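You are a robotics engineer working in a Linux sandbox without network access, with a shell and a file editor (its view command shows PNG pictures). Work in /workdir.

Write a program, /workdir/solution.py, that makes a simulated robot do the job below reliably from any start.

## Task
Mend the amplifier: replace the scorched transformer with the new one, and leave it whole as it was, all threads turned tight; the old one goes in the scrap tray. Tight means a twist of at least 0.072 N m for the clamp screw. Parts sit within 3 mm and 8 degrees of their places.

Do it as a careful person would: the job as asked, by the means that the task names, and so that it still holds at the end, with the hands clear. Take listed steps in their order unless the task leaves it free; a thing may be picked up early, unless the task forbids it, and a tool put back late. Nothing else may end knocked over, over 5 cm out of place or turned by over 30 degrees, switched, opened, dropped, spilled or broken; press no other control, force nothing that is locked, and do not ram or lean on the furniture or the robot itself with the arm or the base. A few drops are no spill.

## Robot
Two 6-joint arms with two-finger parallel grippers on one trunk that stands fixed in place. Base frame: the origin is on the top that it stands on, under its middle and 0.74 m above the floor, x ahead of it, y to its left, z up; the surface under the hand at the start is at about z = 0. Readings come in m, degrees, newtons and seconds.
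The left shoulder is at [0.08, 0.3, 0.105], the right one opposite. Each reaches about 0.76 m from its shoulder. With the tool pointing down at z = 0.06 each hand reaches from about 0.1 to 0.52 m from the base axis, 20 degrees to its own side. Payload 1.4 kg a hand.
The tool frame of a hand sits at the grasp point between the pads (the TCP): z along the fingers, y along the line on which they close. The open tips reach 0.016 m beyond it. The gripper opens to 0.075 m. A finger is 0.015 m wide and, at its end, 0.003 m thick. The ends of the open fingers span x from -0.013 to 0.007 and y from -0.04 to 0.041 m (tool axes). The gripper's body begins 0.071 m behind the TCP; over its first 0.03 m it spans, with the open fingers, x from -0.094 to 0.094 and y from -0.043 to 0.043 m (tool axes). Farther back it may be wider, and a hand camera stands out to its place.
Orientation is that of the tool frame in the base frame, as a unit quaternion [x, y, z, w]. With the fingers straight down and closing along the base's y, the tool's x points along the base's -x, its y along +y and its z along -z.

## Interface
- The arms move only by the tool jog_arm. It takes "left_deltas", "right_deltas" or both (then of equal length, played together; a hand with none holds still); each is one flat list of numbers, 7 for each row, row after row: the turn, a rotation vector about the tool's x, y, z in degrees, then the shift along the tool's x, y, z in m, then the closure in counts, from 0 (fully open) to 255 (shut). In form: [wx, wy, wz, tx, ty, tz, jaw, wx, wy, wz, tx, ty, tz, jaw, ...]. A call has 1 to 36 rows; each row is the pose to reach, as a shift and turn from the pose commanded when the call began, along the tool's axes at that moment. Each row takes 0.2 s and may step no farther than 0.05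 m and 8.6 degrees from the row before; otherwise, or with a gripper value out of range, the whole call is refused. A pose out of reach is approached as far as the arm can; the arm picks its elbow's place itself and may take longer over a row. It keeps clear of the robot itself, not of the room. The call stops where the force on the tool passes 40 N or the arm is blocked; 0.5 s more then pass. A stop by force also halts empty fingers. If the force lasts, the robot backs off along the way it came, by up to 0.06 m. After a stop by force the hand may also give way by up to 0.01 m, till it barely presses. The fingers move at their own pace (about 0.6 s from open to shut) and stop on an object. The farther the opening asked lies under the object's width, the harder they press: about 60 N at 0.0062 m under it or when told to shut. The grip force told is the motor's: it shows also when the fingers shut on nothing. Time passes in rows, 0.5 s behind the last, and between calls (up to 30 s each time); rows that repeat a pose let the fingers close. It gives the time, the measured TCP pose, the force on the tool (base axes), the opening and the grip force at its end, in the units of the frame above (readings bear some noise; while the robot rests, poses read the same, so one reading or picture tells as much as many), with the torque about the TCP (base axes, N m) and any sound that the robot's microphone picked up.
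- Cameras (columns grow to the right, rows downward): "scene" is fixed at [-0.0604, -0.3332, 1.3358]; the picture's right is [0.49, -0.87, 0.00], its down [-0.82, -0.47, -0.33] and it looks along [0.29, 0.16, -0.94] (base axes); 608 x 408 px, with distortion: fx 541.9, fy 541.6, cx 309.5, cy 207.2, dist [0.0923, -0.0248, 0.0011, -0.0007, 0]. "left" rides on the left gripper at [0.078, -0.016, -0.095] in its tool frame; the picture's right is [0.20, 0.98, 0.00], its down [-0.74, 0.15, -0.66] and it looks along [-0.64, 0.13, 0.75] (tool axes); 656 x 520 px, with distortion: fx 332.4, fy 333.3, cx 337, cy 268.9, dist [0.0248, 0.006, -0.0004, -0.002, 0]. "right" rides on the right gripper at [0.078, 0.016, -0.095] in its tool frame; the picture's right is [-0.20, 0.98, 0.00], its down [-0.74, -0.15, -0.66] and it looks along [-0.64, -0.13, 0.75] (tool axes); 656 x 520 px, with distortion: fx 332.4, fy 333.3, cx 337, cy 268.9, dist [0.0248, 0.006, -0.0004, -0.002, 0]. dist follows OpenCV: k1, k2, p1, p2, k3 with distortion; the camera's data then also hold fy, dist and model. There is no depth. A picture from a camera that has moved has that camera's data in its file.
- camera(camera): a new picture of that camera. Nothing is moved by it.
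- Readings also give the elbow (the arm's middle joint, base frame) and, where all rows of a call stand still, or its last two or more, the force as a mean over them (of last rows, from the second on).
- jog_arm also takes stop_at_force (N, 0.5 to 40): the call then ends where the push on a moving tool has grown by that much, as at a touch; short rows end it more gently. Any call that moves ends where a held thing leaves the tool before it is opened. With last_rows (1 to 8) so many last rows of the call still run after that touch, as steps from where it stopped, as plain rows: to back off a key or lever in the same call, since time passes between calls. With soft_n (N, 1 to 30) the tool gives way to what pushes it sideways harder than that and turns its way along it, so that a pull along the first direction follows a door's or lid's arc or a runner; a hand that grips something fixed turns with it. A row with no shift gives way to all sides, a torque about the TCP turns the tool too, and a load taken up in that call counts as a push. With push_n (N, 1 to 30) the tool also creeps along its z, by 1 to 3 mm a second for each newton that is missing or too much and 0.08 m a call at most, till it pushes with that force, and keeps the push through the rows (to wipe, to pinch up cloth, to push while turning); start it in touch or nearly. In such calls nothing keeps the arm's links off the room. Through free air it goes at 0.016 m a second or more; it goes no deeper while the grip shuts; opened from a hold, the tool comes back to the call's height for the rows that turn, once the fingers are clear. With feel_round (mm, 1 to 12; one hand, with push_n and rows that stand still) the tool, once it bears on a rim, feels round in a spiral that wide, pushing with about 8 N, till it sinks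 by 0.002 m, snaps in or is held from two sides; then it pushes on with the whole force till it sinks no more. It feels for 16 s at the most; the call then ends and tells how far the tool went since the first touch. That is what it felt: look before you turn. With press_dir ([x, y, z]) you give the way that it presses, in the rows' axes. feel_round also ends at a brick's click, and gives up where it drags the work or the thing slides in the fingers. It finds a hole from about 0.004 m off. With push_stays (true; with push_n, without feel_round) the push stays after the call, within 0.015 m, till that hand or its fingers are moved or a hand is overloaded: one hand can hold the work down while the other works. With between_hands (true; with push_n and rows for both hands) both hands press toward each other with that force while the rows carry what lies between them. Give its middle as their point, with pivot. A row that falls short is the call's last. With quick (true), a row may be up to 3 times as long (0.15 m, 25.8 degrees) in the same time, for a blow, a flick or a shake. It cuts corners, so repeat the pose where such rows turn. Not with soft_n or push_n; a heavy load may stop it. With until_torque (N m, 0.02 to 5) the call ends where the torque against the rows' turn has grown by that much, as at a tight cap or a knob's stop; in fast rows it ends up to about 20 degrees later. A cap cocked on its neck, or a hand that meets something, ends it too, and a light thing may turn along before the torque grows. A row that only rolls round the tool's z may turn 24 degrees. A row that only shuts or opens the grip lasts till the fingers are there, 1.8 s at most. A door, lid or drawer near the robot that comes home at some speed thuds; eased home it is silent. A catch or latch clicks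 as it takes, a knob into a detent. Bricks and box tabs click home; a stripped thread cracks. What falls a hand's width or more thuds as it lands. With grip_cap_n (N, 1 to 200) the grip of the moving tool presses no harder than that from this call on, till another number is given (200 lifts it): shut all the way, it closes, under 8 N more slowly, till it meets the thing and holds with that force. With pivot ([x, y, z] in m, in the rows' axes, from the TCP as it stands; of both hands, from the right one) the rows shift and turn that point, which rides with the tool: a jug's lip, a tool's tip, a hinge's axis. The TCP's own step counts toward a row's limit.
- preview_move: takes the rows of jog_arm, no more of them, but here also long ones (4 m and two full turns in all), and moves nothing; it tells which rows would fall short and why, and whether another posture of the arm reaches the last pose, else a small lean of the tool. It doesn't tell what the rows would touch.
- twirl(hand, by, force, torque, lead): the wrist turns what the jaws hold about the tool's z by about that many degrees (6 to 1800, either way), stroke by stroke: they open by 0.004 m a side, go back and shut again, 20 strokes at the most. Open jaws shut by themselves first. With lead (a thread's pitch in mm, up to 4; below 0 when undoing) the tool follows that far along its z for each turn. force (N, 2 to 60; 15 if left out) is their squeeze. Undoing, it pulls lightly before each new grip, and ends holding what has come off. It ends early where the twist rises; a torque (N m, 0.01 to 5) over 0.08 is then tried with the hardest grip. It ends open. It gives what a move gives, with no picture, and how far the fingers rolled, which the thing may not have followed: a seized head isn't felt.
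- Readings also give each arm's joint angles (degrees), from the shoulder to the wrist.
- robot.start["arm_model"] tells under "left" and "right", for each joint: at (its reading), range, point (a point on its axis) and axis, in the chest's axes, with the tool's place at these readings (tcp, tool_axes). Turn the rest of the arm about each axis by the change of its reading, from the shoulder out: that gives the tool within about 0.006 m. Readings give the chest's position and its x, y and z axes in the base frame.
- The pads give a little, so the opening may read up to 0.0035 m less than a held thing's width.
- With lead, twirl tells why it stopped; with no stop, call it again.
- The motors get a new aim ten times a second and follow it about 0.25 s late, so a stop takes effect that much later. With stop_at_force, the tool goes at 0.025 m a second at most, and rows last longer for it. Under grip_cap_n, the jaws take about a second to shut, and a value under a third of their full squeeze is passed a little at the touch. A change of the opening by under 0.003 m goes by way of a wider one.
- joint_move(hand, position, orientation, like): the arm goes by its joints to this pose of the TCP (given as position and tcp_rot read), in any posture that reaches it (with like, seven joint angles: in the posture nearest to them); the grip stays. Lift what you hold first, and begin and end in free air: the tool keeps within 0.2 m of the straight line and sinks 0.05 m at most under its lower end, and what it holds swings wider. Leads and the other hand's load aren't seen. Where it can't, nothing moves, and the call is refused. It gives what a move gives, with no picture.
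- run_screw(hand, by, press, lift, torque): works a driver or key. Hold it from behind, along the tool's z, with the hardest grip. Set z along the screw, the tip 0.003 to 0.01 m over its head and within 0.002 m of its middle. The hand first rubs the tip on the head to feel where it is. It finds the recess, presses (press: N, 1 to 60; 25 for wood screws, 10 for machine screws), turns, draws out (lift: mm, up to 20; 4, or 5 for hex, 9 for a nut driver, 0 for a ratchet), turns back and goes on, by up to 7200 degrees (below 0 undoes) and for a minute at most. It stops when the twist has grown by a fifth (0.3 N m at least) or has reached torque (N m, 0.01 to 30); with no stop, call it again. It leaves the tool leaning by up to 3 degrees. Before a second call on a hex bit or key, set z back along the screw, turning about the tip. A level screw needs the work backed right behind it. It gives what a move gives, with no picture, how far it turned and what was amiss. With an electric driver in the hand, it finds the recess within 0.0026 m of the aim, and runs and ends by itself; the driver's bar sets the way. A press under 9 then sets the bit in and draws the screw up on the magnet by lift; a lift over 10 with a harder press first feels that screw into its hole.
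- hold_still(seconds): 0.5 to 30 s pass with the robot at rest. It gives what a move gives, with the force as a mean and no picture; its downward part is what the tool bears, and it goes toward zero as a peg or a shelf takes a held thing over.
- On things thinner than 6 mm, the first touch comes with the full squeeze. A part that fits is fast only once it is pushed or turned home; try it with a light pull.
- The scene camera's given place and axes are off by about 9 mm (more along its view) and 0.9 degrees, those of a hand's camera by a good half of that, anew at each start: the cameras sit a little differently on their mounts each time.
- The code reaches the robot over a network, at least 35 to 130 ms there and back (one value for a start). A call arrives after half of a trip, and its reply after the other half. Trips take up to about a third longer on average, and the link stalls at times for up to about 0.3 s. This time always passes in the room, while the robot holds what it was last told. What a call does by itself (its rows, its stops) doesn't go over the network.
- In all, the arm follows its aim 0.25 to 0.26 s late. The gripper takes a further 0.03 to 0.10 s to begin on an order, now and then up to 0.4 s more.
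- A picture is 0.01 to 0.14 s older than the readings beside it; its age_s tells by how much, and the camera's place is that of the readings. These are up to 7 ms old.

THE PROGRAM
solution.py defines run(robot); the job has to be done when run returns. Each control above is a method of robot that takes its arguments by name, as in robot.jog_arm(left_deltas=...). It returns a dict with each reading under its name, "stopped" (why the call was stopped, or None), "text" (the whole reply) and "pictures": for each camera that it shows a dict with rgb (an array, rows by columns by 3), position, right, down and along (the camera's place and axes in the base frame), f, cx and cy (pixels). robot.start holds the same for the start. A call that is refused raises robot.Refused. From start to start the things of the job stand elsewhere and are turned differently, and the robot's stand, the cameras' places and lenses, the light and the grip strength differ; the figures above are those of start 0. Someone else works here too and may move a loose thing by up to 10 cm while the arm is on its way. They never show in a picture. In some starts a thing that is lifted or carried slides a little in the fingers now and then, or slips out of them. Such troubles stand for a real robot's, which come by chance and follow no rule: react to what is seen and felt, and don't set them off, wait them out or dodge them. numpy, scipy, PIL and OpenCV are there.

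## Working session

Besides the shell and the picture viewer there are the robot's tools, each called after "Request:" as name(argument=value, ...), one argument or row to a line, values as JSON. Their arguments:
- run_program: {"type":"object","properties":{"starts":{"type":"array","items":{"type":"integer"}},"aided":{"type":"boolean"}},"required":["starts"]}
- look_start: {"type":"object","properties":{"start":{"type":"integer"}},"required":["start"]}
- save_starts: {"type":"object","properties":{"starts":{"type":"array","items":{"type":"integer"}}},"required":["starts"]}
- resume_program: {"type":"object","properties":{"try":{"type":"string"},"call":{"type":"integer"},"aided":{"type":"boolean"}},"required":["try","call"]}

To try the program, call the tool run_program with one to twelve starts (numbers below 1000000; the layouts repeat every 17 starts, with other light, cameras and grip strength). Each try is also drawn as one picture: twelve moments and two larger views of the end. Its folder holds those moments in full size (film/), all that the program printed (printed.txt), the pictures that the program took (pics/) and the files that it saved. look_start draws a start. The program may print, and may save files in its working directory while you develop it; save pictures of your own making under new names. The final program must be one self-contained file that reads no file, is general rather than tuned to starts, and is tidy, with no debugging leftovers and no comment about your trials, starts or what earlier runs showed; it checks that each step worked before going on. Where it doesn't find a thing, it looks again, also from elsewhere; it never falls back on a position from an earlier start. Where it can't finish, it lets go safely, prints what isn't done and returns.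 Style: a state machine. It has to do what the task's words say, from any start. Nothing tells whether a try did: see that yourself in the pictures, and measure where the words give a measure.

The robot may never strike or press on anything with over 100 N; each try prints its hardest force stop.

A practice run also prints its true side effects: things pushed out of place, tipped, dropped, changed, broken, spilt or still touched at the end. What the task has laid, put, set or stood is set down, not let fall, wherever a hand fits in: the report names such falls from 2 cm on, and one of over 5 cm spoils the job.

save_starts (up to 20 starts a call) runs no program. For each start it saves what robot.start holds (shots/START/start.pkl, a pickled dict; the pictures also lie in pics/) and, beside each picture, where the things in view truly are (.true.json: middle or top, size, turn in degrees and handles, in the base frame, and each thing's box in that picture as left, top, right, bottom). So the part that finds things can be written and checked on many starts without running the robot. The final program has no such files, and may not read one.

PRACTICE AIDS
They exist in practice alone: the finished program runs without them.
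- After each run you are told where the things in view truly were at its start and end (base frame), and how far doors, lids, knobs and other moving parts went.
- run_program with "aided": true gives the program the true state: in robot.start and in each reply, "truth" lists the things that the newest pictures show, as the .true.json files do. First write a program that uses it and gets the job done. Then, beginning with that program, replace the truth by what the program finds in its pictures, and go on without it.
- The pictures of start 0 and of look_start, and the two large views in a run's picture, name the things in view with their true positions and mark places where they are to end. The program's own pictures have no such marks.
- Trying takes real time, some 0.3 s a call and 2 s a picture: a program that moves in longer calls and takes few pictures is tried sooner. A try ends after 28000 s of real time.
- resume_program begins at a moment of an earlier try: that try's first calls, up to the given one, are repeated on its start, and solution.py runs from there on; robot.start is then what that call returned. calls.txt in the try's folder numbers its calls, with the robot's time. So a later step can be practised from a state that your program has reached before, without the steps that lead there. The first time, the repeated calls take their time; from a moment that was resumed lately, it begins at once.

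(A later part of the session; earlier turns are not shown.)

Request:
run_program(
  starts=[138,139,140,141,142,143,144,145,146,147,148,149],
)

```text
start 138: the program ran to its end; ended at 475 s after 326 calls; force stops 0; side effects: none; picture: runs/049_start138/film.png
truly, at the start (base frame, m): amplifier chassis middle [0.286, -0.178, 0.031], turned -110.0 degrees; new transformer middle [0.383, -0.405, 0.024], turned 23.0 degrees; clamp disc middle [0.291, -0.143, 0.053], turned -110.0 degrees; scorched transformer middle [0.288, -0.152, 0.037], turned -110.0 degrees; yellow test lead middle [0.37, 0.27, 0.003]; red test lead middle [0.369, 0.38, 0.003]; spares board middle [0.344, -0.461, 0.011], turned -85.0 degrees; scrap tray middle [0.369, 0.107, 0.015], turned -116.0 degrees; leaflet middle [0.623, -0.167, 0.133], turned -92.0 degrees; cross screwdriver middle [0.35, -0.523, 0.024], turned 5.0 degrees; yellow polishing cloth middle [0.569, 0.56, 0.017], its own corners [[0.551, 0.566, 0.001], [0.525, 0.49, 0.001], [0.629, 0.551, 0.001], [0.66, 0.613, 0.001]], 22% lying open; blue test lead middle [0.369, -0.66, 0.003]; drive drum middle [0.08, -0.495, 0.013], turned -86.0 degrees
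truly, at the end (base frame, m): amplifier chassis middle [0.286, -0.178, 0.031], turned -110.0 degrees; new transformer middle [0.288, -0.152, 0.037], turned -110.0 degrees; clamp disc middle [0.291, -0.143, 0.053], turned -111.0 degrees; clamp screw middle [0.291, -0.143, 0.052], turned -45.0 degrees; scorched transformer middle [0.346, 0.115, 0.019], turned -112.0 degrees; red test lead middle [0.369, 0.38, 0.003]; yellow test lead middle [0.37, 0.27, 0.003]; spares board middle [0.344, -0.461, 0.011], turned -85.0 degrees; cross screwdriver middle [0.35, -0.523, 0.024], turned 5.0 degrees; yellow polishing cloth middle [0.569, 0.56, 0.017], its own corners [[0.551, 0.566, 0.001], [0.525, 0.49, 0.001], [0.629, 0.551, 0.001], [0.66, 0.613, 0.001]], 22% lying open; drive drum middle [0.08, -0.495, 0.013], turned -86.0 degrees; scrap tray middle [0.369, 0.107, 0.015], turned -116.0 degrees; leaflet middle [0.623, -0.167, 0.133], turned -92.0 degrees; blue plug middle [0.246, -0.633, 0.007], turned -90.0 degrees; blue test lead middle [0.369, -0.66, 0.003]
The clamp screw went in by 5.23 turns, to 0.18 N m.
The amplifier is mended.

start 139: the program ran to its end; ended at 499 s after 350 calls; force stops 0; side effects: none; picture: runs/049_start139/film.png
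truly, at the start (base frame, m): amplifier chassis middle [0.358, -0.105, 0.031], turned -92.0 degrees; new transformer middle [0.37, -0.339, 0.02], turned 38.0 degrees; clamp disc middle [0.351, -0.07, 0.053], turned -92.0 degrees; scorched transformer middle [0.351, -0.08, 0.037], turned -92.0 degrees; scrap top [0.277, 0.143, 0.004], turned -88.0 degrees; yellow test lead middle [0.32, 0.32, 0.003]; red test lead middle [0.319, 0.43, 0.003]; spares board middle [0.295, -0.45, 0.011], turned -92.0 degrees; scrap tray middle [0.277, 0.143, 0.015], turned -88.0 degrees; cross screwdriver middle [0.293, -0.512, 0.024], turned -2.0 degrees; leaflet middle [0.579, -0.099, 0.133], turned -94.0 degrees; blue test lead middle [0.319, -0.61, 0.003]; yellow polishing cloth middle [0.519, 0.61, 0.017], its own corners [[0.501, 0.616, 0.001], [0.475, 0.54, 0.001], [0.579, 0.601, 0.001], [0.61, 0.663, 0.001]], 22% lying open; blue plug middle [0.196, -0.637, 0.007], turned -90.0 degrees; drive drum middle [0.03, -0.445, 0.013], turned -86.0 degrees
truly, at the end (base frame, m): amplifier chassis middle [0.358, -0.105, 0.031], turned -92.0 degrees; new transformer middle [0.351, -0.08, 0.037], turned -91.0 degrees; clamp disc middle [0.351, -0.071, 0.053], turned -92.0 degrees; scorched transformer middle [0.251, 0.136, 0.019], turned -102.0 degrees; scrap top [0.277, 0.143, 0.004], turned -88.0 degrees; red test lead middle [0.319, 0.43, 0.003]; yellow test lead middle [0.32, 0.32, 0.003]; spares board middle [0.295, -0.45, 0.011], turned -92.0 degrees; yellow plug middle [0.196, 0.293, 0.007], turned -90.0 degrees; cross screwdriver middle [0.293, -0.512, 0.024], turned -2.0 degrees; yellow polishing cloth middle [0.519, 0.61, 0.017], its own corners [[0.501, 0.616, 0.001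], [0.475, 0.54, 0.001], [0.579, 0.601, 0.001], [0.61, 0.663, 0.001]], 22% lying open; scrap tray middle [0.277, 0.143, 0.015], turned -88.0 degrees; blue plug middle [0.196, -0.583, 0.007], turned -90.0 degrees; leaflet middle [0.579, -0.099, 0.133], turned -94.0 degrees; drive drum middle [0.03, -0.445, 0.013], turned -86.0 degrees; blue test lead middle [0.319, -0.61, 0.003]
The clamp screw went in by 5.25 turns, to 0.21 N m.
The amplifier is mended.

start 140: the program ran to its end; ended at 492 s after 312 calls; force stops 0; side effects: none; picture: runs/049_start140/film.png
truly, at the start (base frame, m): amplifier chassis middle [0.268, -0.073, 0.031], turned -43.0 degrees; new transformer middle [0.412, -0.305, 0.024], turned 11.0 degrees; clamp disc middle [0.237, -0.055, 0.053], turned -43.0 degrees; scorched transformer middle [0.244, -0.061, 0.037], turned -43.0 degrees; scrap top [0.365, 0.206, 0.004], turned -99.0 degrees; spares board middle [0.371, -0.352, 0.011], turned -95.0 degrees; yellow test lead middle [0.37, 0.37, 0.003]; scrap tray middle [0.365, 0.206, 0.015], turned -99.0 degrees; cross screwdriver middle [0.366, -0.414, 0.024], turned -5.0 degrees; yellow plug middle [0.246, 0.343, 0.007], turned -90.0 degrees; yellow plug middle [0.246, 0.397, 0.007], turned -90.0 degrees; red test lead middle [0.369, 0.48, 0.003]; red plug middle [0.256, 0.453, 0.007], turned -90.0 degrees; red plug middle [0.256, 0.507, 0.007], turned -90.0 degrees; blue test lead middle [0.369, -0.56, 0.003]; leaflet middle [0.638, -0.076, 0.133], turned -88.0 degrees
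truly, at the end (base frame, m): amplifier chassis middle [0.268, -0.073, 0.031], turned -43.0 degrees; new transformer middle [0.244, -0.061, 0.037], turned -42.0 degrees; clamp disc middle [0.237, -0.054, 0.053], turned -43.0 degrees; scorched transformer middle [0.326, 0.195, 0.019], turned -106.0 degrees; scrap top [0.365, 0.206, 0.004], turned -99.0 degrees; yellow test lead middle [0.37, 0.37, 0.003]; red test lead middle [0.369, 0.48, 0.003]; spares board middle [0.371, -0.352, 0.011], turned -95.0 degrees; yellow plug middle [0.246, 0.397, 0.007], turned -90.0 degrees; red plug middle [0.256, 0.453, 0.007], turned -90.0 degrees; cross screwdriver middle [0.366, -0.414, 0.024], turned -5.0 degrees; yellow plug middle [0.246, 0.343, 0.007], turned -90.0 degrees; red plug middle [0.256, 0.507, 0.007], turned -90.0 degrees; scrap tray middle [0.365, 0.206, 0.015], turned -99.0 degrees; drive drum middle [0.08, -0.395, 0.013], turned -86.0 degrees; blue test lead middle [0.369, -0.56, 0.003]
The clamp screw went in by 5.26 turns, to 0.23 N m.
The amplifier is mended.

start 141: the program ran to its end; ended at 485 s after 312 calls; force stops 0; side effects: none; picture: runs/049_start141/film.png
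truly, at the start (base frame, m): amplifier chassis middle [0.25, -0.175, 0.031], turned -91.0 degrees; new transformer middle [0.394, -0.34, 0.024], turned 91.0 degrees; clamp disc middle [0.243, -0.14, 0.053], turned -91.0 degrees; scorched transformer middle [0.242, -0.149, 0.037], turned -91.0 degrees; scrap top [0.381, 0.079, 0.004], turned -69.0 degrees; yellow test lead middle [0.37, 0.27, 0.003]; red test lead middle [0.369, 0.38, 0.003]; yellow plug middle [0.246, 0.297, 0.007], turned -90.0 degrees; spares board middle [0.368, -0.442, 0.011], turned -87.0 degrees; red plug middle [0.256, 0.353, 0.007], turned -90.0 degrees; red plug middle [0.256, 0.407, 0.007], turned -90.0 degrees; cross screwdriver middle [0.372, -0.504, 0.024], turned 3.0 degrees; leaflet middle [0.63, -0.195, 0.133], turned -90.0 degrees; scrap tray middle [0.381, 0.079, 0.015], turned -69.0 degrees; yellow polishing cloth middle [0.569, 0.56, 0.017], its own corners [[0.551, 0.566, 0.001], [0.525, 0.49, 0.001], [0.629, 0.551, 0.001], [0.66, 0.613, 0.001]], 22% lying open; blue test lead middle [0.369, -0.66, 0.003]
truly, at the end (base frame, m): amplifier chassis middle [0.25, -0.175, 0.031], turned -91.0 degrees; new transformer middle [0.243, -0.15, 0.037], turned -92.0 degrees; clamp disc middle [0.243, -0.14, 0.053], turned -92.0 degrees; scorched transformer middle [0.357, 0.063, 0.019], turned -116.0 degrees; scrap top [0.381, 0.079, 0.004], turned -69.0 degrees; red test lead middle [0.369, 0.38, 0.003]; red plug middle [0.256, 0.407, 0.007], turned -90.0 degrees; red plug middle [0.256, 0.353, 0.007], turned -90.0 degrees; yellow plug middle [0.246, 0.297, 0.007], turned -90.0 degrees; spares board middle [0.368, -0.442, 0.011], turned -87.0 degrees; yellow test lead middle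 [0.37, 0.27, 0.003]; cross screwdriver middle [0.372, -0.504, 0.024], turned 3.0 degrees; yellow polishing cloth middle [0.569, 0.56, 0.017], its own corners [[0.551, 0.566, 0.001], [0.525, 0.49, 0.001], [0.629, 0.551, 0.001], [0.66, 0.613, 0.001]], 22% lying open; drive drum middle [0.08, -0.495, 0.013], turned -86.0 degrees; leaflet middle [0.63, -0.195, 0.133], turned -90.0 degrees; scrap tray middle [0.381, 0.079, 0.015], turned -69.0 degrees
The clamp screw went in by 5.29 turns, to 0.22 N m.
The amplifier is mended.

start 142: the program ran to its end; ended at 499 s after 330 calls; force stops 0; side effects: none; picture: runs/049_start142/film.png
truly, at the start (base frame, m): amplifier chassis middle [0.296, -0.241, 0.031], turned -81.0 degrees; new transformer middle [0.331, -0.515, 0.024], turned -41.0 degrees; clamp disc middle [0.283, -0.208, 0.053], turned -81.0 degrees; scorched transformer middle [0.284, -0.217, 0.037], turned -81.0 degrees; scrap top [0.284, 0.028, 0.004], turned -85.0 degrees; leaflet middle [0.53, -0.245, 0.133], turned -90.0 degrees; red test lead middle [0.269, 0.33, 0.003]; yellow test lead middle [0.27, 0.22, 0.003]; yellow polishing cloth middle [0.469, 0.51, 0.017], its own corners [[0.451, 0.516, 0.001], [0.425, 0.44, 0.001], [0.529, 0.501, 0.001], [0.56, 0.563, 0.001]], 22% lying open; spares board middle [0.274, -0.529, 0.011], turned -93.0 degrees; yellow plug middle [0.146, 0.193, 0.007], turned -90.0 degrees; scrap tray middle [0.284, 0.028, 0.015], turned -85.0 degrees; cross screwdriver middle [0.271, -0.591, 0.024], turned -3.0 degrees; blue test lead middle [0.269, -0.71, 0.003]
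truly, at the end (base frame, m): amplifier chassis middle [0.296, -0.241, 0.031], turned -81.0 degrees; new transformer middle [0.285, -0.217, 0.037], turned -81.0 degrees; clamp disc middle [0.283, -0.208, 0.053], turned -81.0 degrees; clamp screw middle [0.283, -0.208, 0.052], turned 14.0 degrees; scorched transformer middle [0.259, 0.017, 0.019], turned -109.0 degrees; scrap top [0.284, 0.028, 0.004], turned -85.0 degrees; red test lead middle [0.269, 0.33, 0.003]; yellow polishing cloth middle [0.469, 0.51, 0.017], its own corners [[0.451, 0.516, 0.001], [0.425, 0.44, 0.001], [0.529, 0.501, 0.001], [0.56, 0.563, 0.001]], 22% lying open; leaflet middle [0.53, -0.245, 0.133], turned -90.0 degrees; yellow test lead middle [0.27, 0.22, 0.003]; spares board middle [0.274, -0.529, 0.011], turned -93.0 degrees; yellow plug middle [0.146, 0.193, 0.007], turned -90.0 degrees; cross screwdriver middle [0.271, -0.591, 0.024], turned -3.0 degrees; scrap tray middle [0.284, 0.028, 0.015], turned -85.0 degrees; grey cloth tray middle [0.475, 0.74, 0.015], turned -90.0 degrees; blue test lead middle [0.269, -0.71, 0.003]
The clamp screw went in by 5.29 turns, to 0.22 N m.
The amplifier is mended.

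start 143: the program ran to its end; ended at 448 s after 314 calls; force stops 0; side effects: none; picture: runs/049_start143/film.png
truly, at the start (base frame, m): amplifier chassis middle [0.252, -0.139, 0.031], turned -107.0 degrees; new transformer middle [0.293, -0.393, 0.024], turned -172.0 degrees; clamp disc middle [0.255, -0.103, 0.053], turned -107.0 degrees; scorched transformer middle [0.252, -0.112, 0.037], turned -107.0 degrees; scrap top [0.303, 0.143, 0.004], turned -67.0 degrees; yellow test lead middle [0.32, 0.32, 0.003]; red test lead middle [0.319, 0.43, 0.003]; spares board middle [0.297, -0.413, 0.011], turned -87.0 degrees; scrap tray middle [0.303, 0.143, 0.015], turned -67.0 degrees; yellow plug middle [0.196, 0.293, 0.007], turned -90.0 degrees; yellow plug middle [0.196, 0.347, 0.007], turned -90.0 degrees; cross screwdriver middle [0.3, -0.475, 0.024], turned 3.0 degrees; red plug middle [0.206, 0.403, 0.007], turned -90.0 degrees; leaflet middle [0.575, -0.098, 0.133], turned -93.0 degrees; red plug middle [0.206, 0.457, 0.007], turned -90.0 degrees; blue test lead middle [0.319, -0.61, 0.003]
truly, at the end (base frame, m): amplifier chassis middle [0.252, -0.139, 0.031], turned -107.0 degrees; new transformer middle [0.252, -0.112, 0.037], turned -107.0 degrees; clamp disc middle [0.255, -0.103, 0.053], turned -108.0 degrees; scorched transformer middle [0.27, 0.12, 0.019], turned -104.0 degrees; scrap top [0.303, 0.143, 0.004], turned -67.0 degrees; red test lead middle [0.319, 0.43, 0.003]; yellow test lead middle [0.32, 0.32, 0.003]; spares board middle [0.297, -0.413, 0.011], turned -87.0 degrees; red plug middle [0.206, 0.403, 0.007], turned -90.0 degrees; red plug middle [0.206, 0.457, 0.007], turned -90.0 degrees; yellow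 plug middle [0.196, 0.347, 0.007], turned -90.0 degrees; cross screwdriver middle [0.3, -0.475, 0.024], turned 3.0 degrees; yellow plug middle [0.196, 0.293, 0.007], turned -90.0 degrees; yellow polishing cloth middle [0.519, 0.61, 0.017], its own corners [[0.501, 0.616, 0.001], [0.475, 0.54, 0.001], [0.579, 0.601, 0.001], [0.61, 0.663, 0.001]], 22% lying open; scrap tray middle [0.303, 0.143, 0.015], turned -67.0 degrees; drive drum middle [0.03, -0.445, 0.013], turned -86.0 degrees
The clamp screw went in by 5.28 turns, to 0.18 N m.
The amplifier is mended.

start 144: the program ran to its end; ended at 455 s after 318 calls; force stops 0; side effects: none; picture: runs/049_start144/film.png
truly, at the start (base frame, m): amplifier chassis middle [0.283, -0.192, 0.031], turned -74.0 degrees; new transformer middle [0.466, -0.236, 0.015], turned 68.0 degrees; clamp disc middle [0.266, -0.16, 0.053], turned -74.0 degrees; scorched transformer middle [0.269, -0.17, 0.037], turned -74.0 degrees; scrap top [0.35, 0.09, 0.004], turned -107.0 degrees; yellow test lead middle [0.37, 0.27, 0.003]; red test lead middle [0.369, 0.38, 0.003]; yellow plug middle [0.246, 0.297, 0.007], turned -90.0 degrees; red plug middle [0.256, 0.353, 0.007], turned -90.0 degrees; yellow plug middle [0.246, 0.243, 0.007], turned -90.0 degrees; spares board middle [0.373, -0.46, 0.011], turned -88.0 degrees; scrap tray middle [0.35, 0.09, 0.015], turned -107.0 degrees; cross screwdriver middle [0.375, -0.522, 0.024], turned 2.0 degrees; leaflet middle [0.637, -0.193, 0.133], turned -91.0 degrees; yellow polishing cloth middle [0.569, 0.56, 0.017], its own corners [[0.551, 0.566, 0.001], [0.525, 0.49, 0.001], [0.629, 0.551, 0.001], [0.66, 0.613, 0.001]], 22% lying open; blue test lead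 middle [0.369, -0.66, 0.003]
truly, at the end (base frame, m): amplifier chassis middle [0.284, -0.191, 0.031], turned -74.0 degrees; new transformer middle [0.27, -0.169, 0.037], turned -74.0 degrees; clamp disc middle [0.266, -0.16, 0.053], turned -74.0 degrees; scorched transformer middle [0.325, 0.093, 0.019], turned -111.0 degrees; scrap top [0.35, 0.09, 0.004], turned -107.0 degrees; red test lead middle [0.369, 0.38, 0.003]; red plug middle [0.256, 0.353, 0.007], turned -90.0 degrees; yellow plug middle [0.246, 0.297, 0.007], turned -90.0 degrees; yellow test lead middle [0.37, 0.27, 0.003]; spares board middle [0.373, -0.46, 0.011], turned -88.0 degrees; yellow plug middle [0.246, 0.243, 0.007], turned -90.0 degrees; cross screwdriver middle [0.375, -0.522, 0.024], turned 2.0 degrees; yellow polishing cloth middle [0.569, 0.56, 0.017], its own corners [[0.551, 0.566, 0.001], [0.525, 0.49, 0.001], [0.629, 0.551, 0.001], [0.66, 0.613, 0.001]], 22% lying open; leaflet middle [0.637, -0.193, 0.133], turned -91.0 degrees; scrap tray middle [0.35, 0.09, 0.015], turned -107.0 degrees; blue test lead middle [0.369, -0.66, 0.003]
The clamp screw went in by 5.35 turns, to 0.25 N m.
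The amplifier is mended.

start 145: the program ran to its end; ended at 511 s after 346 calls; force stops 0; side effects: none; picture: runs/049_start145/film.png
truly, at the start (base frame, m): amplifier chassis middle [0.377, -0.118, 0.031], turned -89.0 degrees; new transformer middle [0.216, -0.119, 0.015], turned 8.0 degrees; clamp disc middle [0.368, -0.083, 0.053], turned -89.0 degrees; scorched transformer middle [0.369, -0.093, 0.037], turned -89.0 degrees; scrap top [0.299, 0.14, 0.004], turned -71.0 degrees; yellow test lead middle [0.32, 0.32, 0.003]; spares board middle [0.301, -0.398, 0.011], turned -99.0 degrees; red test lead middle [0.319, 0.43, 0.003]; scrap tray middle [0.299, 0.14, 0.015], turned -71.0 degrees; cross screwdriver middle [0.291, -0.459, 0.024], turned -9.0 degrees; yellow plug middle [0.196, 0.293, 0.007], turned -90.0 degrees; leaflet middle [0.589, -0.164, 0.133], turned -89.0 degrees; red plug middle [0.206, 0.403, 0.007], turned -90.0 degrees; red plug middle [0.206, 0.457, 0.007], turned -90.0 degrees; blue test lead middle [0.319, -0.61, 0.003]; yellow polishing cloth middle [0.519, 0.61, 0.017], its own corners [[0.501, 0.616, 0.001], [0.475, 0.54, 0.001], [0.579, 0.601, 0.001], [0.61, 0.663, 0.001]], 22% lying open
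truly, at the end (base frame, m): amplifier chassis middle [0.377, -0.118, 0.031], turned -89.0 degrees; new transformer middle [0.369, -0.093, 0.037], turned -89.0 degrees; clamp disc middle [0.37, -0.083, 0.053], turned -89.0 degrees; scorched transformer middle [0.267, 0.122, 0.019], turned -104.0 degrees; scrap top [0.299, 0.14, 0.004], turned -71.0 degrees; red test lead middle [0.319, 0.43, 0.003]; spares board middle [0.301, -0.398, 0.011], turned -99.0 degrees; yellow test lead middle [0.32, 0.32, 0.003]; red plug middle [0.206, 0.457, 0.007], turned -90.0 degrees; cross screwdriver middle [0.291, -0.459, 0.024], turned -9.0 degrees; yellow plug middle [0.196, 0.347, 0.007], turned -90.0 degrees; yellow plug middle [0.196, 0.293, 0.007], turned -90.0 degrees; yellow polishing cloth middle [0.519, 0.61, 0.017], its own corners [[0.501, 0.616, 0.001], [0.475, 0.54, 0.001], [0.579, 0.601, 0.001], [0.61, 0.663, 0.001]], 22% lying open; leaflet middle [0.589, -0.164, 0.133], turned -89.0 degrees; scrap tray middle [0.299, 0.14, 0.015], turned -71.0 degrees; blue plug middle [0.196, -0.583, 0.007], turned -90.0 degrees
The clamp screw went in by 5.32 turns, to 0.27 N m.
The amplifier is mended.

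start 146: the program ran to its end; ended at 469 s after 318 calls; force stops 0; side effects: none; picture: runs/049_start146/film.png
truly, at the start (base frame, m): amplifier chassis middle [0.23, -0.16, 0.031], turned -84.0 degrees; new transformer middle [0.47, -0.356, 0.024], turned 45.0 degrees; clamp disc middle [0.219, -0.126, 0.053], turned -84.0 degrees; scorched transformer middle [0.22, -0.136, 0.037], turned -84.0 degrees; scrap top [0.34, 0.096, 0.004], turned -104.0 degrees; yellow test lead middle [0.37, 0.27, 0.003]; red test lead middle [0.369, 0.38, 0.003]; spares board middle [0.358, -0.434, 0.011], turned -96.0 degrees; yellow plug middle [0.246, 0.243, 0.007], turned -90.0 degrees; cross screwdriver middle [0.351, -0.496, 0.024], turned -6.0 degrees; scrap tray middle [0.34, 0.096, 0.015], turned -104.0 degrees; leaflet middle [0.639, -0.164, 0.133], turned -91.0 degrees; yellow polishing cloth middle [0.569, 0.56, 0.017], its own corners [[0.551, 0.566, 0.001], [0.525, 0.49, 0.001], [0.629, 0.551, 0.001], [0.66, 0.613, 0.001]], 22% lying open; blue plug middle [0.246, -0.633, 0.007], turned -90.0 degrees; drive drum middle [0.08, -0.495, 0.013], turned -86.0 degrees; blue plug middle [0.246, -0.687, 0.007], turned -90.0 degrees
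truly, at the end (base frame, m): amplifier chassis middle [0.231, -0.16, 0.031], turned -84.0 degrees; new transformer middle [0.221, -0.136, 0.037], turned -84.0 degrees; clamp disc middle [0.22, -0.126, 0.053], turned -85.0 degrees; scorched transformer middle [0.315, 0.097, 0.019], turned -111.0 degrees; scrap top [0.34, 0.096, 0.004], turned -104.0 degrees; red test lead middle [0.369, 0.38, 0.003]; spares board middle [0.358, -0.434, 0.011], turned -96.0 degrees; yellow test lead middle [0.37, 0.27, 0.003]; cross screwdriver middle [0.351, -0.496, 0.024], turned -6.0 degrees; yellow plug middle [0.246, 0.243, 0.007], turned -90.0 degrees; yellow polishing cloth middle [0.569, 0.56, 0.017], its own corners [[0.551, 0.566, 0.001], [0.525, 0.49, 0.001], [0.629, 0.551, 0.001], [0.66, 0.613, 0.001]], 22% lying open; drive drum middle [0.08, -0.495, 0.013], turned -86.0 degrees; leaflet middle [0.639, -0.164, 0.133], turned -91.0 degrees; scrap tray middle [0.34, 0.096, 0.015], turned -104.0 degrees; blue test lead middle [0.369, -0.66, 0.003]
The clamp screw went in by 5.28 turns, to 0.18 N m.
The amplifier is mended.

start 147: the program ran to its end; ended at 487 s after 324 calls; force stops 0; side effects: none; picture: runs/049_start147/film.png
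truly, at the start (base frame, m): amplifier chassis middle [0.287, -0.157, 0.031], turned -86.0 degrees; new transformer middle [0.381, -0.412, 0.024], turned 41.0 degrees; clamp disc middle [0.276, -0.122, 0.053], turned -86.0 degrees; scorched transformer middle [0.277, -0.132, 0.037], turned -86.0 degrees; scrap top [0.377, 0.147, 0.004], turned -97.0 degrees; yellow test lead middle [0.32, 0.32, 0.003]; leaflet middle [0.558, -0.181, 0.133], turned -90.0 degrees; scrap tray middle [0.377, 0.147, 0.015], turned -97.0 degrees; red test lead middle [0.319, 0.43, 0.003]; spares board middle [0.298, -0.424, 0.011], turned -94.0 degrees; yellow plug middle [0.196, 0.293, 0.007], turned -90.0 degrees; cross screwdriver middle [0.293, -0.486, 0.024], turned -4.0 degrees; blue test lead middle [0.319, -0.61, 0.003]; yellow polishing cloth middle [0.519, 0.61, 0.017], its own corners [[0.501, 0.616, 0.001], [0.475, 0.54, 0.001], [0.579, 0.601, 0.001], [0.61, 0.663, 0.001]], 22% lying open; blue plug middle [0.196, -0.583, 0.007], turned -90.0 degrees; blue plug middle [0.196, -0.637, 0.007], turned -90.0 degrees
truly, at the end (base frame, m): amplifier chassis middle [0.287, -0.157, 0.031], turned -86.0 degrees; new transformer middle [0.278, -0.132, 0.037], turned -86.0 degrees; clamp disc middle [0.277, -0.122, 0.053], turned -86.0 degrees; scorched transformer middle [0.349, 0.141, 0.019], turned -110.0 degrees; scrap top [0.377, 0.147, 0.004], turned -97.0 degrees; red test lead middle [0.319, 0.43, 0.003]; yellow test lead middle [0.32, 0.32, 0.003]; spares board middle [0.298, -0.424, 0.011], turned -94.0 degrees; yellow plug middle [0.196, 0.347, 0.007], turned -90.0 degrees; cross screwdriver middle [0.293, -0.486, 0.024], turned -4.0 degrees; yellow plug middle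 [0.196, 0.293, 0.007], turned -90.0 degrees; leaflet middle [0.558, -0.181, 0.133], turned -90.0 degrees; yellow polishing cloth middle [0.519, 0.61, 0.017], its own corners [[0.501, 0.616, 0.001], [0.475, 0.54, 0.001], [0.579, 0.601, 0.001], [0.61, 0.663, 0.001]], 22% lying open; scrap tray middle [0.377, 0.147, 0.015], turned -97.0 degrees; blue test lead middle [0.319, -0.61, 0.003]; drive drum middle [0.03, -0.445, 0.013], turned -86.0 degrees
The clamp screw went in by 5.26 turns, to 0.15 N m.
The amplifier is mended.

start 148: the program ran to its end; ended at 455 s after 310 calls; force stops 0; side effects: none; picture: runs/049_start148/film.png
truly, at the start (base frame, m): amplifier chassis middle [0.283, -0.189, 0.031], turned -47.0 degrees; new transformer middle [0.366, -0.454, 0.024], turned -141.0 degrees; clamp disc middle [0.253, -0.168, 0.053], turned -47.0 degrees; scorched transformer middle [0.259, -0.175, 0.037], turned -47.0 degrees; scrap top [0.37, 0.088, 0.004], turned -94.0 degrees; yellow test lead middle [0.37, 0.27, 0.003]; red test lead middle [0.369, 0.38, 0.003]; yellow plug middle [0.246, 0.297, 0.007], turned -90.0 degrees; red plug middle [0.256, 0.353, 0.007], turned -90.0 degrees; spares board middle [0.346, -0.471, 0.011], turned -86.0 degrees; leaflet middle [0.618, -0.234, 0.133], turned -92.0 degrees; scrap tray middle [0.37, 0.088, 0.015], turned -94.0 degrees; cross screwdriver middle [0.35, -0.533, 0.024], turned 4.0 degrees; yellow polishing cloth middle [0.569, 0.56, 0.017], its own corners [[0.551, 0.566, 0.001], [0.525, 0.49, 0.001], [0.629, 0.551, 0.001], [0.66, 0.613, 0.001]], 22% lying open; blue test lead middle [0.369, -0.66, 0.003]; drive drum middle [0.08, -0.495, 0.013], turned -86.0 degrees
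truly, at the end (base frame, m): amplifier chassis middle [0.283, -0.188, 0.031], turned -47.0 degrees; new transformer middle [0.26, -0.175, 0.037], turned -47.0 degrees; clamp disc middle [0.253, -0.167, 0.053], turned -47.0 degrees; clamp screw middle [0.253, -0.168, 0.052], turned 40.0 degrees; scorched transformer middle [0.344, 0.082, 0.019], turned -112.0 degrees; red test lead middle [0.369, 0.38, 0.003]; red plug middle [0.256, 0.353, 0.007], turned -90.0 degrees; yellow plug middle [0.246, 0.297, 0.007], turned -90.0 degrees; yellow test lead middle [0.37, 0.27, 0.003]; spares board middle [0.346, -0.471, 0.011], turned -86.0 degrees; cross screwdriver middle [0.35, -0.533, 0.024], turned 4.0 degrees; leaflet middle [0.618, -0.234, 0.133], turned -92.0 degrees; yellow polishing cloth middle [0.569, 0.56, 0.017], its own corners [[0.551, 0.566, 0.001], [0.525, 0.49, 0.001], [0.629, 0.551, 0.001], [0.66, 0.613, 0.001]], 22% lying open; drive drum middle [0.08, -0.495, 0.013], turned -86.0 degrees; scrap tray middle [0.37, 0.088, 0.015], turned -94.0 degrees; blue test lead middle [0.369, -0.66, 0.003]
The clamp screw went in by 5.21 turns, to 0.31 N m.
The amplifier is mended.

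start 149: the program ran to its end; ended at 477 s after 318 calls; force stops 0; side effects: none; picture: runs/049_start149/film.png
truly, at the start (base frame, m): amplifier chassis middle [0.417, -0.204, 0.031], turned -91.0 degrees; new transformer middle [0.264, -0.288, 0.015], turned 146.0 degrees; clamp disc middle [0.41, -0.169, 0.053], turned -91.0 degrees; clamp screw middle [0.41, -0.169, 0.052], turned -91.0 degrees; scorched transformer middle [0.41, -0.178, 0.037], turned -91.0 degrees; scrap top [0.373, 0.118, 0.004], turned -72.0 degrees; yellow test lead middle [0.37, 0.27, 0.003]; red test lead middle [0.369, 0.38, 0.003]; yellow plug middle [0.246, 0.297, 0.007], turned -90.0 degrees; red plug middle [0.256, 0.353, 0.007], turned -90.0 degrees; yellow plug middle [0.246, 0.243, 0.007], turned -90.0 degrees; red plug middle [0.256, 0.407, 0.007], turned -90.0 degrees; scrap tray middle [0.373, 0.118, 0.015], turned -72.0 degrees; spares board middle [0.34, -0.48, 0.011], turned -93.0 degrees; leaflet middle [0.625, -0.188, 0.133], turned -89.0 degrees; cross screwdriver middle [0.337, -0.542, 0.024], turned -3.0 degrees
truly, at the end (base frame, m): amplifier chassis middle [0.417, -0.204, 0.031], turned -91.0 degrees; new transformer middle [0.41, -0.178, 0.037], turned -92.0 degrees; clamp disc middle [0.41, -0.169, 0.053], turned -92.0 degrees; clamp screw middle [0.41, -0.169, 0.052], turned -2.0 degrees; scorched transformer middle [0.336, 0.1, 0.019], turned -114.0 degrees; scrap top [0.373, 0.118, 0.004], turned -72.0 degrees; red test lead middle [0.369, 0.38, 0.003]; red plug middle [0.256, 0.407, 0.007], turned -90.0 degrees; red plug middle [0.256, 0.353, 0.007], turned -90.0 degrees; yellow plug middle [0.246, 0.297, 0.007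], turned -90.0 degrees; yellow test lead middle [0.37, 0.27, 0.003]; spares board middle [0.34, -0.48, 0.011], turned -93.0 degrees; yellow plug middle [0.246, 0.243, 0.007], turned -90.0 degrees; cross screwdriver middle [0.337, -0.542, 0.024], turned -3.0 degrees; yellow polishing cloth middle [0.569, 0.56, 0.017], its own corners [[0.551, 0.566, 0.001], [0.525, 0.49, 0.001], [0.629, 0.551, 0.001], [0.66, 0.613, 0.001]], 22% lying open; leaflet middle [0.625, -0.188, 0.133], turned -89.0 degrees
The clamp screw went in by 5.34 turns, to 0.21 N m.
The amplifier is mended.
```

View /workdir/runs/049_start145/film.png

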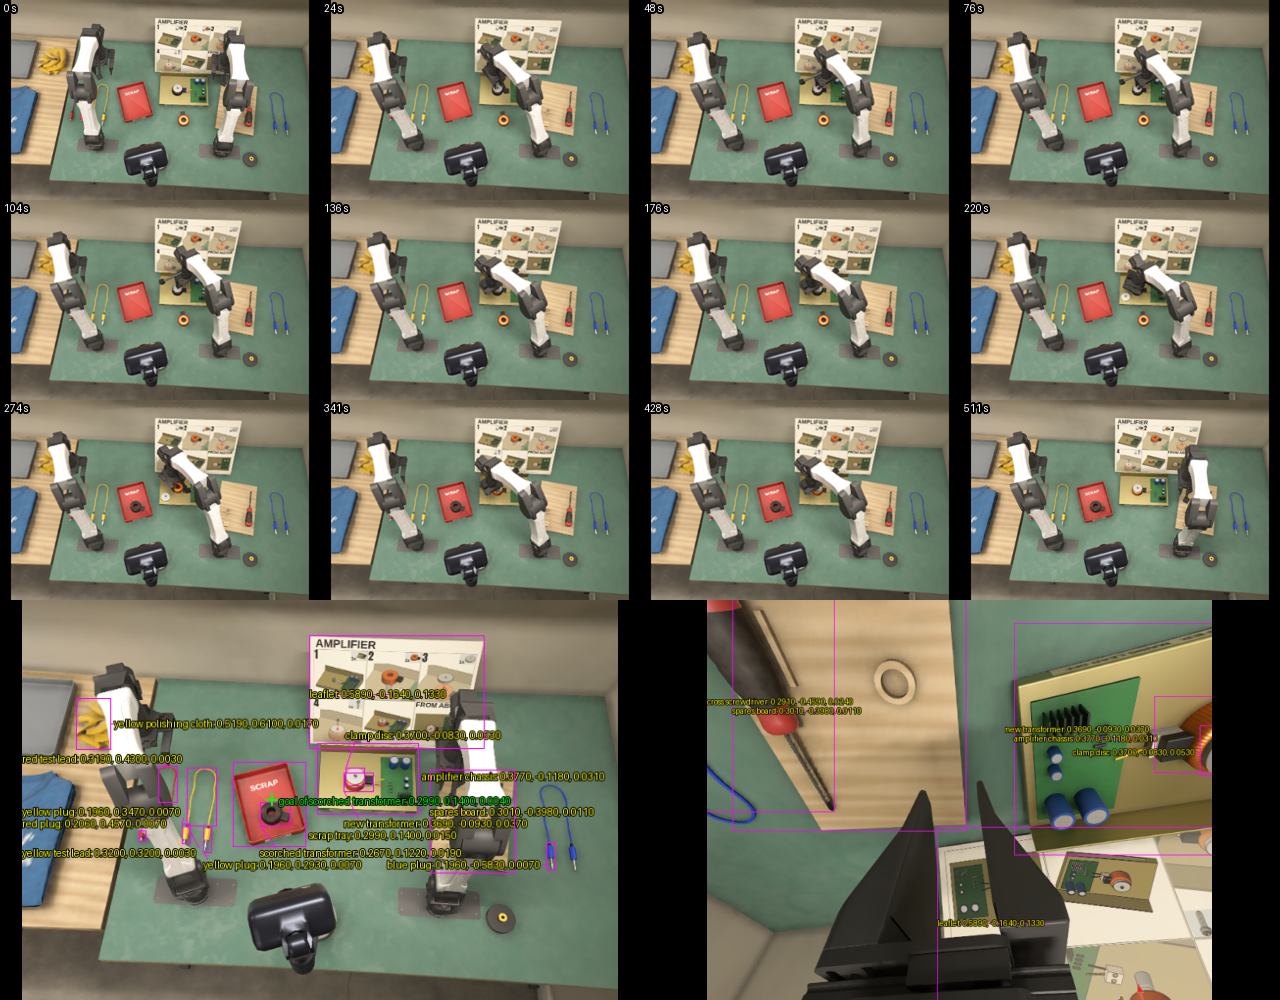

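```bash
cd /workdir && ls runs | tail -30 && ls runs/048_start23 | head -20 && for k in 17 18 19 20 21 22 23 24 25 26 27 28; do echo "--- $k"; cat runs/048_start$k/printed.txt | cut -c1-200; done
```

```text
047_start132
047_start133
047_start134
047_start135
047_start136
047_start137
048_start17
048_start18
048_start19
048_start20
048_start21
048_start22
048_start23
048_start24
048_start25
048_start26
048_start27
048_start28
049_start138
049_start139
049_start140
049_start141
049_start142
049_start143
049_start144
049_start145
049_start146
049_start147
049_start148
049_start149
calls.txt
film
film.png
job_0.pkl
job_114.pkl
job_126.pkl
job_136.pkl
job_149.pkl
job_154.pkl
job_166.pkl
job_176.pkl
job_189.pkl
job_194.pkl
job_2.pkl
job_222.pkl
job_253.pkl
job_256.pkl
job_266.pkl
job_27.pkl
k004.pkl
--- 17
While trying to lay the scorched transformer in the scrap tray: dropped.
While trying to plug the new transformer in: dropped.
While trying to plug the new transformer in: the new transformer is nowhere to be seen.
The amplifier is mended.
--- 18
While trying to lay the scorched transformer in the scrap tray: dropped.
While trying to plug the new transformer in: dropped.
While trying to plug the new transformer in: the new transformer is nowhere to be seen.
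The amplifier is mended.
--- 19
While trying to lay the scorched transformer in the scrap tray: dropped.
While trying to plug the new transformer in: dropped.
While trying to plug the new transformer in: the new transformer is nowhere to be seen.
The amplifier is mended.
--- 20
While trying to lay the scorched transformer in the scrap tray: dropped.
While trying to lift the scorched transformer out: there is no way to take the scorched transformer.
While trying to lift the scorched transformer out: there is no way to take the scorched transformer.
While trying to lift the scorched transformer out: there is no way to take the scorched transformer.
While trying to lift the scorched transformer out: there is no way to take the scorched transformer.
While trying to lift the scorched transformer out: there is no way to take the scorched transformer.
While trying to lift the scorched transformer out: there is no way to take the scorched transformer.
Not done: lift the scorched transformer out; lay the scorched transformer in the scrap tray; pick up the new transformer; plug the new transformer in; pick the clamp disc up again; put the clamp disc 
--- 21
While trying to lay the scorched transformer in the scrap tray: dropped.
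While trying to lift the scorched transformer out: there is no way to take the scorched transformer.
While trying to lift the scorched transformer out: there is no way to take the scorched transformer.
While trying to lift the scorched transformer out: there is no way to take the scorched transformer.
While trying to lift the scorched transformer out: there is no way to take the scorched transformer.
While trying to lift the scorched transformer out: there is no way to take the scorched transformer.
While trying to lift the scorched transformer out: there is no way to take the scorched transformer.
Not done: lift the scorched transformer out; lay the scorched transformer in the scrap tray; pick up the new transformer; plug the new transformer in; pick the clamp disc up again; put the clamp disc 
--- 22
While trying to lay the scorched transformer in the scrap tray: dropped.
While trying to plug the new transformer in: dropped.
While trying to pick up the new transformer: there is no way to take the new transformer.
While trying to plug the new transformer in: the load has slipped out of the fingers.
The amplifier is mended.
--- 23
While trying to lay the scorched transformer in the scrap tray: dropped.
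While trying to plug the new transformer in: dropped.
While trying to plug the new transformer in: the new transformer doesn't sit right.
The amplifier is mended.
--- 24
While trying to lay the scorched transformer in the scrap tray: dropped.
While trying to plug the new transformer in: dropped.
While trying to plug the new transformer in: the new transformer is nowhere to be seen.
While trying to plug the new transformer in: the new transformer is nowhere to be seen.
The amplifier is mended.
--- 25
While trying to lay the scorched transformer in the scrap tray: dropped.
While trying to plug the new transformer in: dropped.
The amplifier is mended.
--- 26
While trying to lay the scorched transformer in the scrap tray: dropped.
While trying to lift the scorched transformer out: the scorched transformer has moved.
While trying to plug the new transformer in: dropped.
While trying to pick up the new transformer: the new transformer is not to be seen.
While trying to pick up the new transformer: the new transformer is not to be seen.
While trying to pick up the new transformer: the new transformer is not to be seen.
While trying to pick up the new transformer: the new transformer is not to be seen.
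While trying to pick up the new transformer: the new transformer is not to be seen.
While trying to pick up the new transformer: the new transformer is not to be seen.
Not done: pick up the new transformer; plug the new transformer in; pick the clamp disc up again; put the clamp disc back; turn the clamp screw tight.
--- 27
While trying to lay the scorched transformer in the scrap tray: dropped.
While trying to lift the scorched transformer out: there is no way to take the scorched transformer.
While trying to lift the scorched transformer out: there is no way to take the scorched transformer.
While trying to lift the scorched transformer out: there is no way to take the scorched transformer.
While trying to lift the scorched transformer out: there is no way to take the scorched transformer.
While trying to lift the scorched transformer out: there is no way to take the scorched transformer.
While trying to lift the scorched transformer out: the scorched transformer is nowhere to be seen.
Not done: lift the scorched transformer out; lay the scorched transformer in the scrap tray; pick up the new transformer; plug the new transformer in; pick the clamp disc up again; put the clamp disc 
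--- 28
While trying to lay the scorched transformer in the scrap tray: dropped.
While trying to lift the scorched transformer out: there is no way to take the scorched transformer.
While trying to lift the scorched transformer out: there is no way to take the scorched transformer.
While trying to lift the scorched transformer out: there is no way to take the scorched transformer.
While trying to lift the scorched transformer out: there is no way to take the scorched transformer.
While trying to lift the scorched transformer out: there is no way to take the scorched transformer.
While trying to lift the scorched transformer out: there is no way to take the scorched transformer.
Not done: lift the scorched transformer out; lay the scorched transformer in the scrap tray; pick up the new transformer; plug the new transformer in; pick the clamp disc up again; put the clamp disc 
```

```bash
cd /workdir && for k in 20 21 27 28; do echo "--- $k"; ./ev 048_start$k 260 | grep -A9 "^.*DROP" | head -14; ls runs/048_start$k/job_*.pkl | sed 's/.*job_//; s/.pkl//' | sort -n | tr '\n' ' '; echo; done
```

```text
--- 20
DROP scorched transformer 0.54
!! TROUBLE dropped ['scrap_old:1004', 'set_down:1244', 'travel:1205', 'swing:800', 'play_rows:1455']
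L158 amp - | sco - | SEARCH sco 82/107 [337.5 36.2 17.7 32. -77.9] TRUE [330. 36. 33.] 32 -75.0
== SCRAP_OLD 158 == LIFT_OLD 158 grasp None
!! TROUBLE there is no way to take the scorched transformer ['lift_old:996', 'take:1221']
== LIFT_OLD 162 grasp None
!! TROUBLE there is no way to take the scorched transformer ['lift_old:996', 'take:1221']
== LIFT_OLD 166 grasp None
!! TROUBLE there is no way to take the scorched transformer ['lift_old:996', 'take:1221']
== LIFT_OLD 170 grasp None
0 2 21 118 130 140 153 158 162 166 170 174 178 
--- 21
DROP scorched transformer 0.62
!! TROUBLE dropped ['scrap_old:1004', 'set_down:1244', 'travel:1205', 'swing:800', 'play_rows:1455']
L152  sco - | SEARCH sco 70/110 [293. 83. -0. 0.7 -44.8] TRUE [296. 78. 15.] 180 -38.0
== SCRAP_OLD 152 == LIFT_OLD 152 grasp None
!! TROUBLE there is no way to take the scorched transformer ['lift_old:996', 'take:1221']
== LIFT_OLD 156 grasp None
!! TROUBLE there is no way to take the scorched transformer ['lift_old:996', 'take:1221']
== LIFT_OLD 160 grasp None
!! TROUBLE there is no way to take the scorched transformer ['lift_old:996', 'take:1221']
== LIFT_OLD 164 grasp None
0 2 23 112 124 134 147 152 156 160 164 168 172 
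--- 27
DROP scorched transformer 0.23
!! TROUBLE dropped ['scrap_old:1004', 'set_down:1244', 'travel:1205', 'swing:800', 'play_rows:1455']
L156 amp - | sco - | SEARCH sco - TRUE [243. -101. 37.] 0 -89.0
L158  sco - | SEARCH sco - TRUE [243. -101. 37.] 0 -89.0
L160  sco - | SEARCH sco - TRUE [243. -101. 37.] 0 -89.0
L162 amp - | sco - | SEARCH sco - TRUE [243. -101. 37.] 0 -89.0
== SCRAP_OLD 164 == LIFT_OLD 164 grasp None
!! TROUBLE there is no way to take the scorched transformer ['lift_old:996', 'take:1221']
L168 amp - | sco - | SEARCH sco - TRUE [243. -101. 37.] 0 -89.0
L170  sco - | SEARCH sco - TRUE [243. -101. 37.] 0 -89.0
0 2 25 116 128 138 151 164 176 188 200 212 
--- 28
DROP scorched transformer 0.85
!! TROUBLE dropped ['scrap_old:1004', 'set_down:1244', 'travel:1205', 'swing:800', 'play_rows:1455']
L146 amp - | sco - | SEARCH sco 86/104 [362.3 112.2 15.6 12.5 -99.4] TRUE [368. 101. 27.] 13 -99.0
== SCRAP_OLD 146 == LIFT_OLD 146 grasp None
!! TROUBLE there is no way to take the scorched transformer ['lift_old:996', 'take:1221']
== LIFT_OLD 150 grasp None
!! TROUBLE there is no way to take the scorched transformer ['lift_old:996', 'take:1221']
== LIFT_OLD 154 grasp None
!! TROUBLE there is no way to take the scorched transformer ['lift_old:996', 'take:1221']
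== LIFT_OLD 158 grasp None
0 2 19 106 118 128 141 146 150 154 158 162 166 
```

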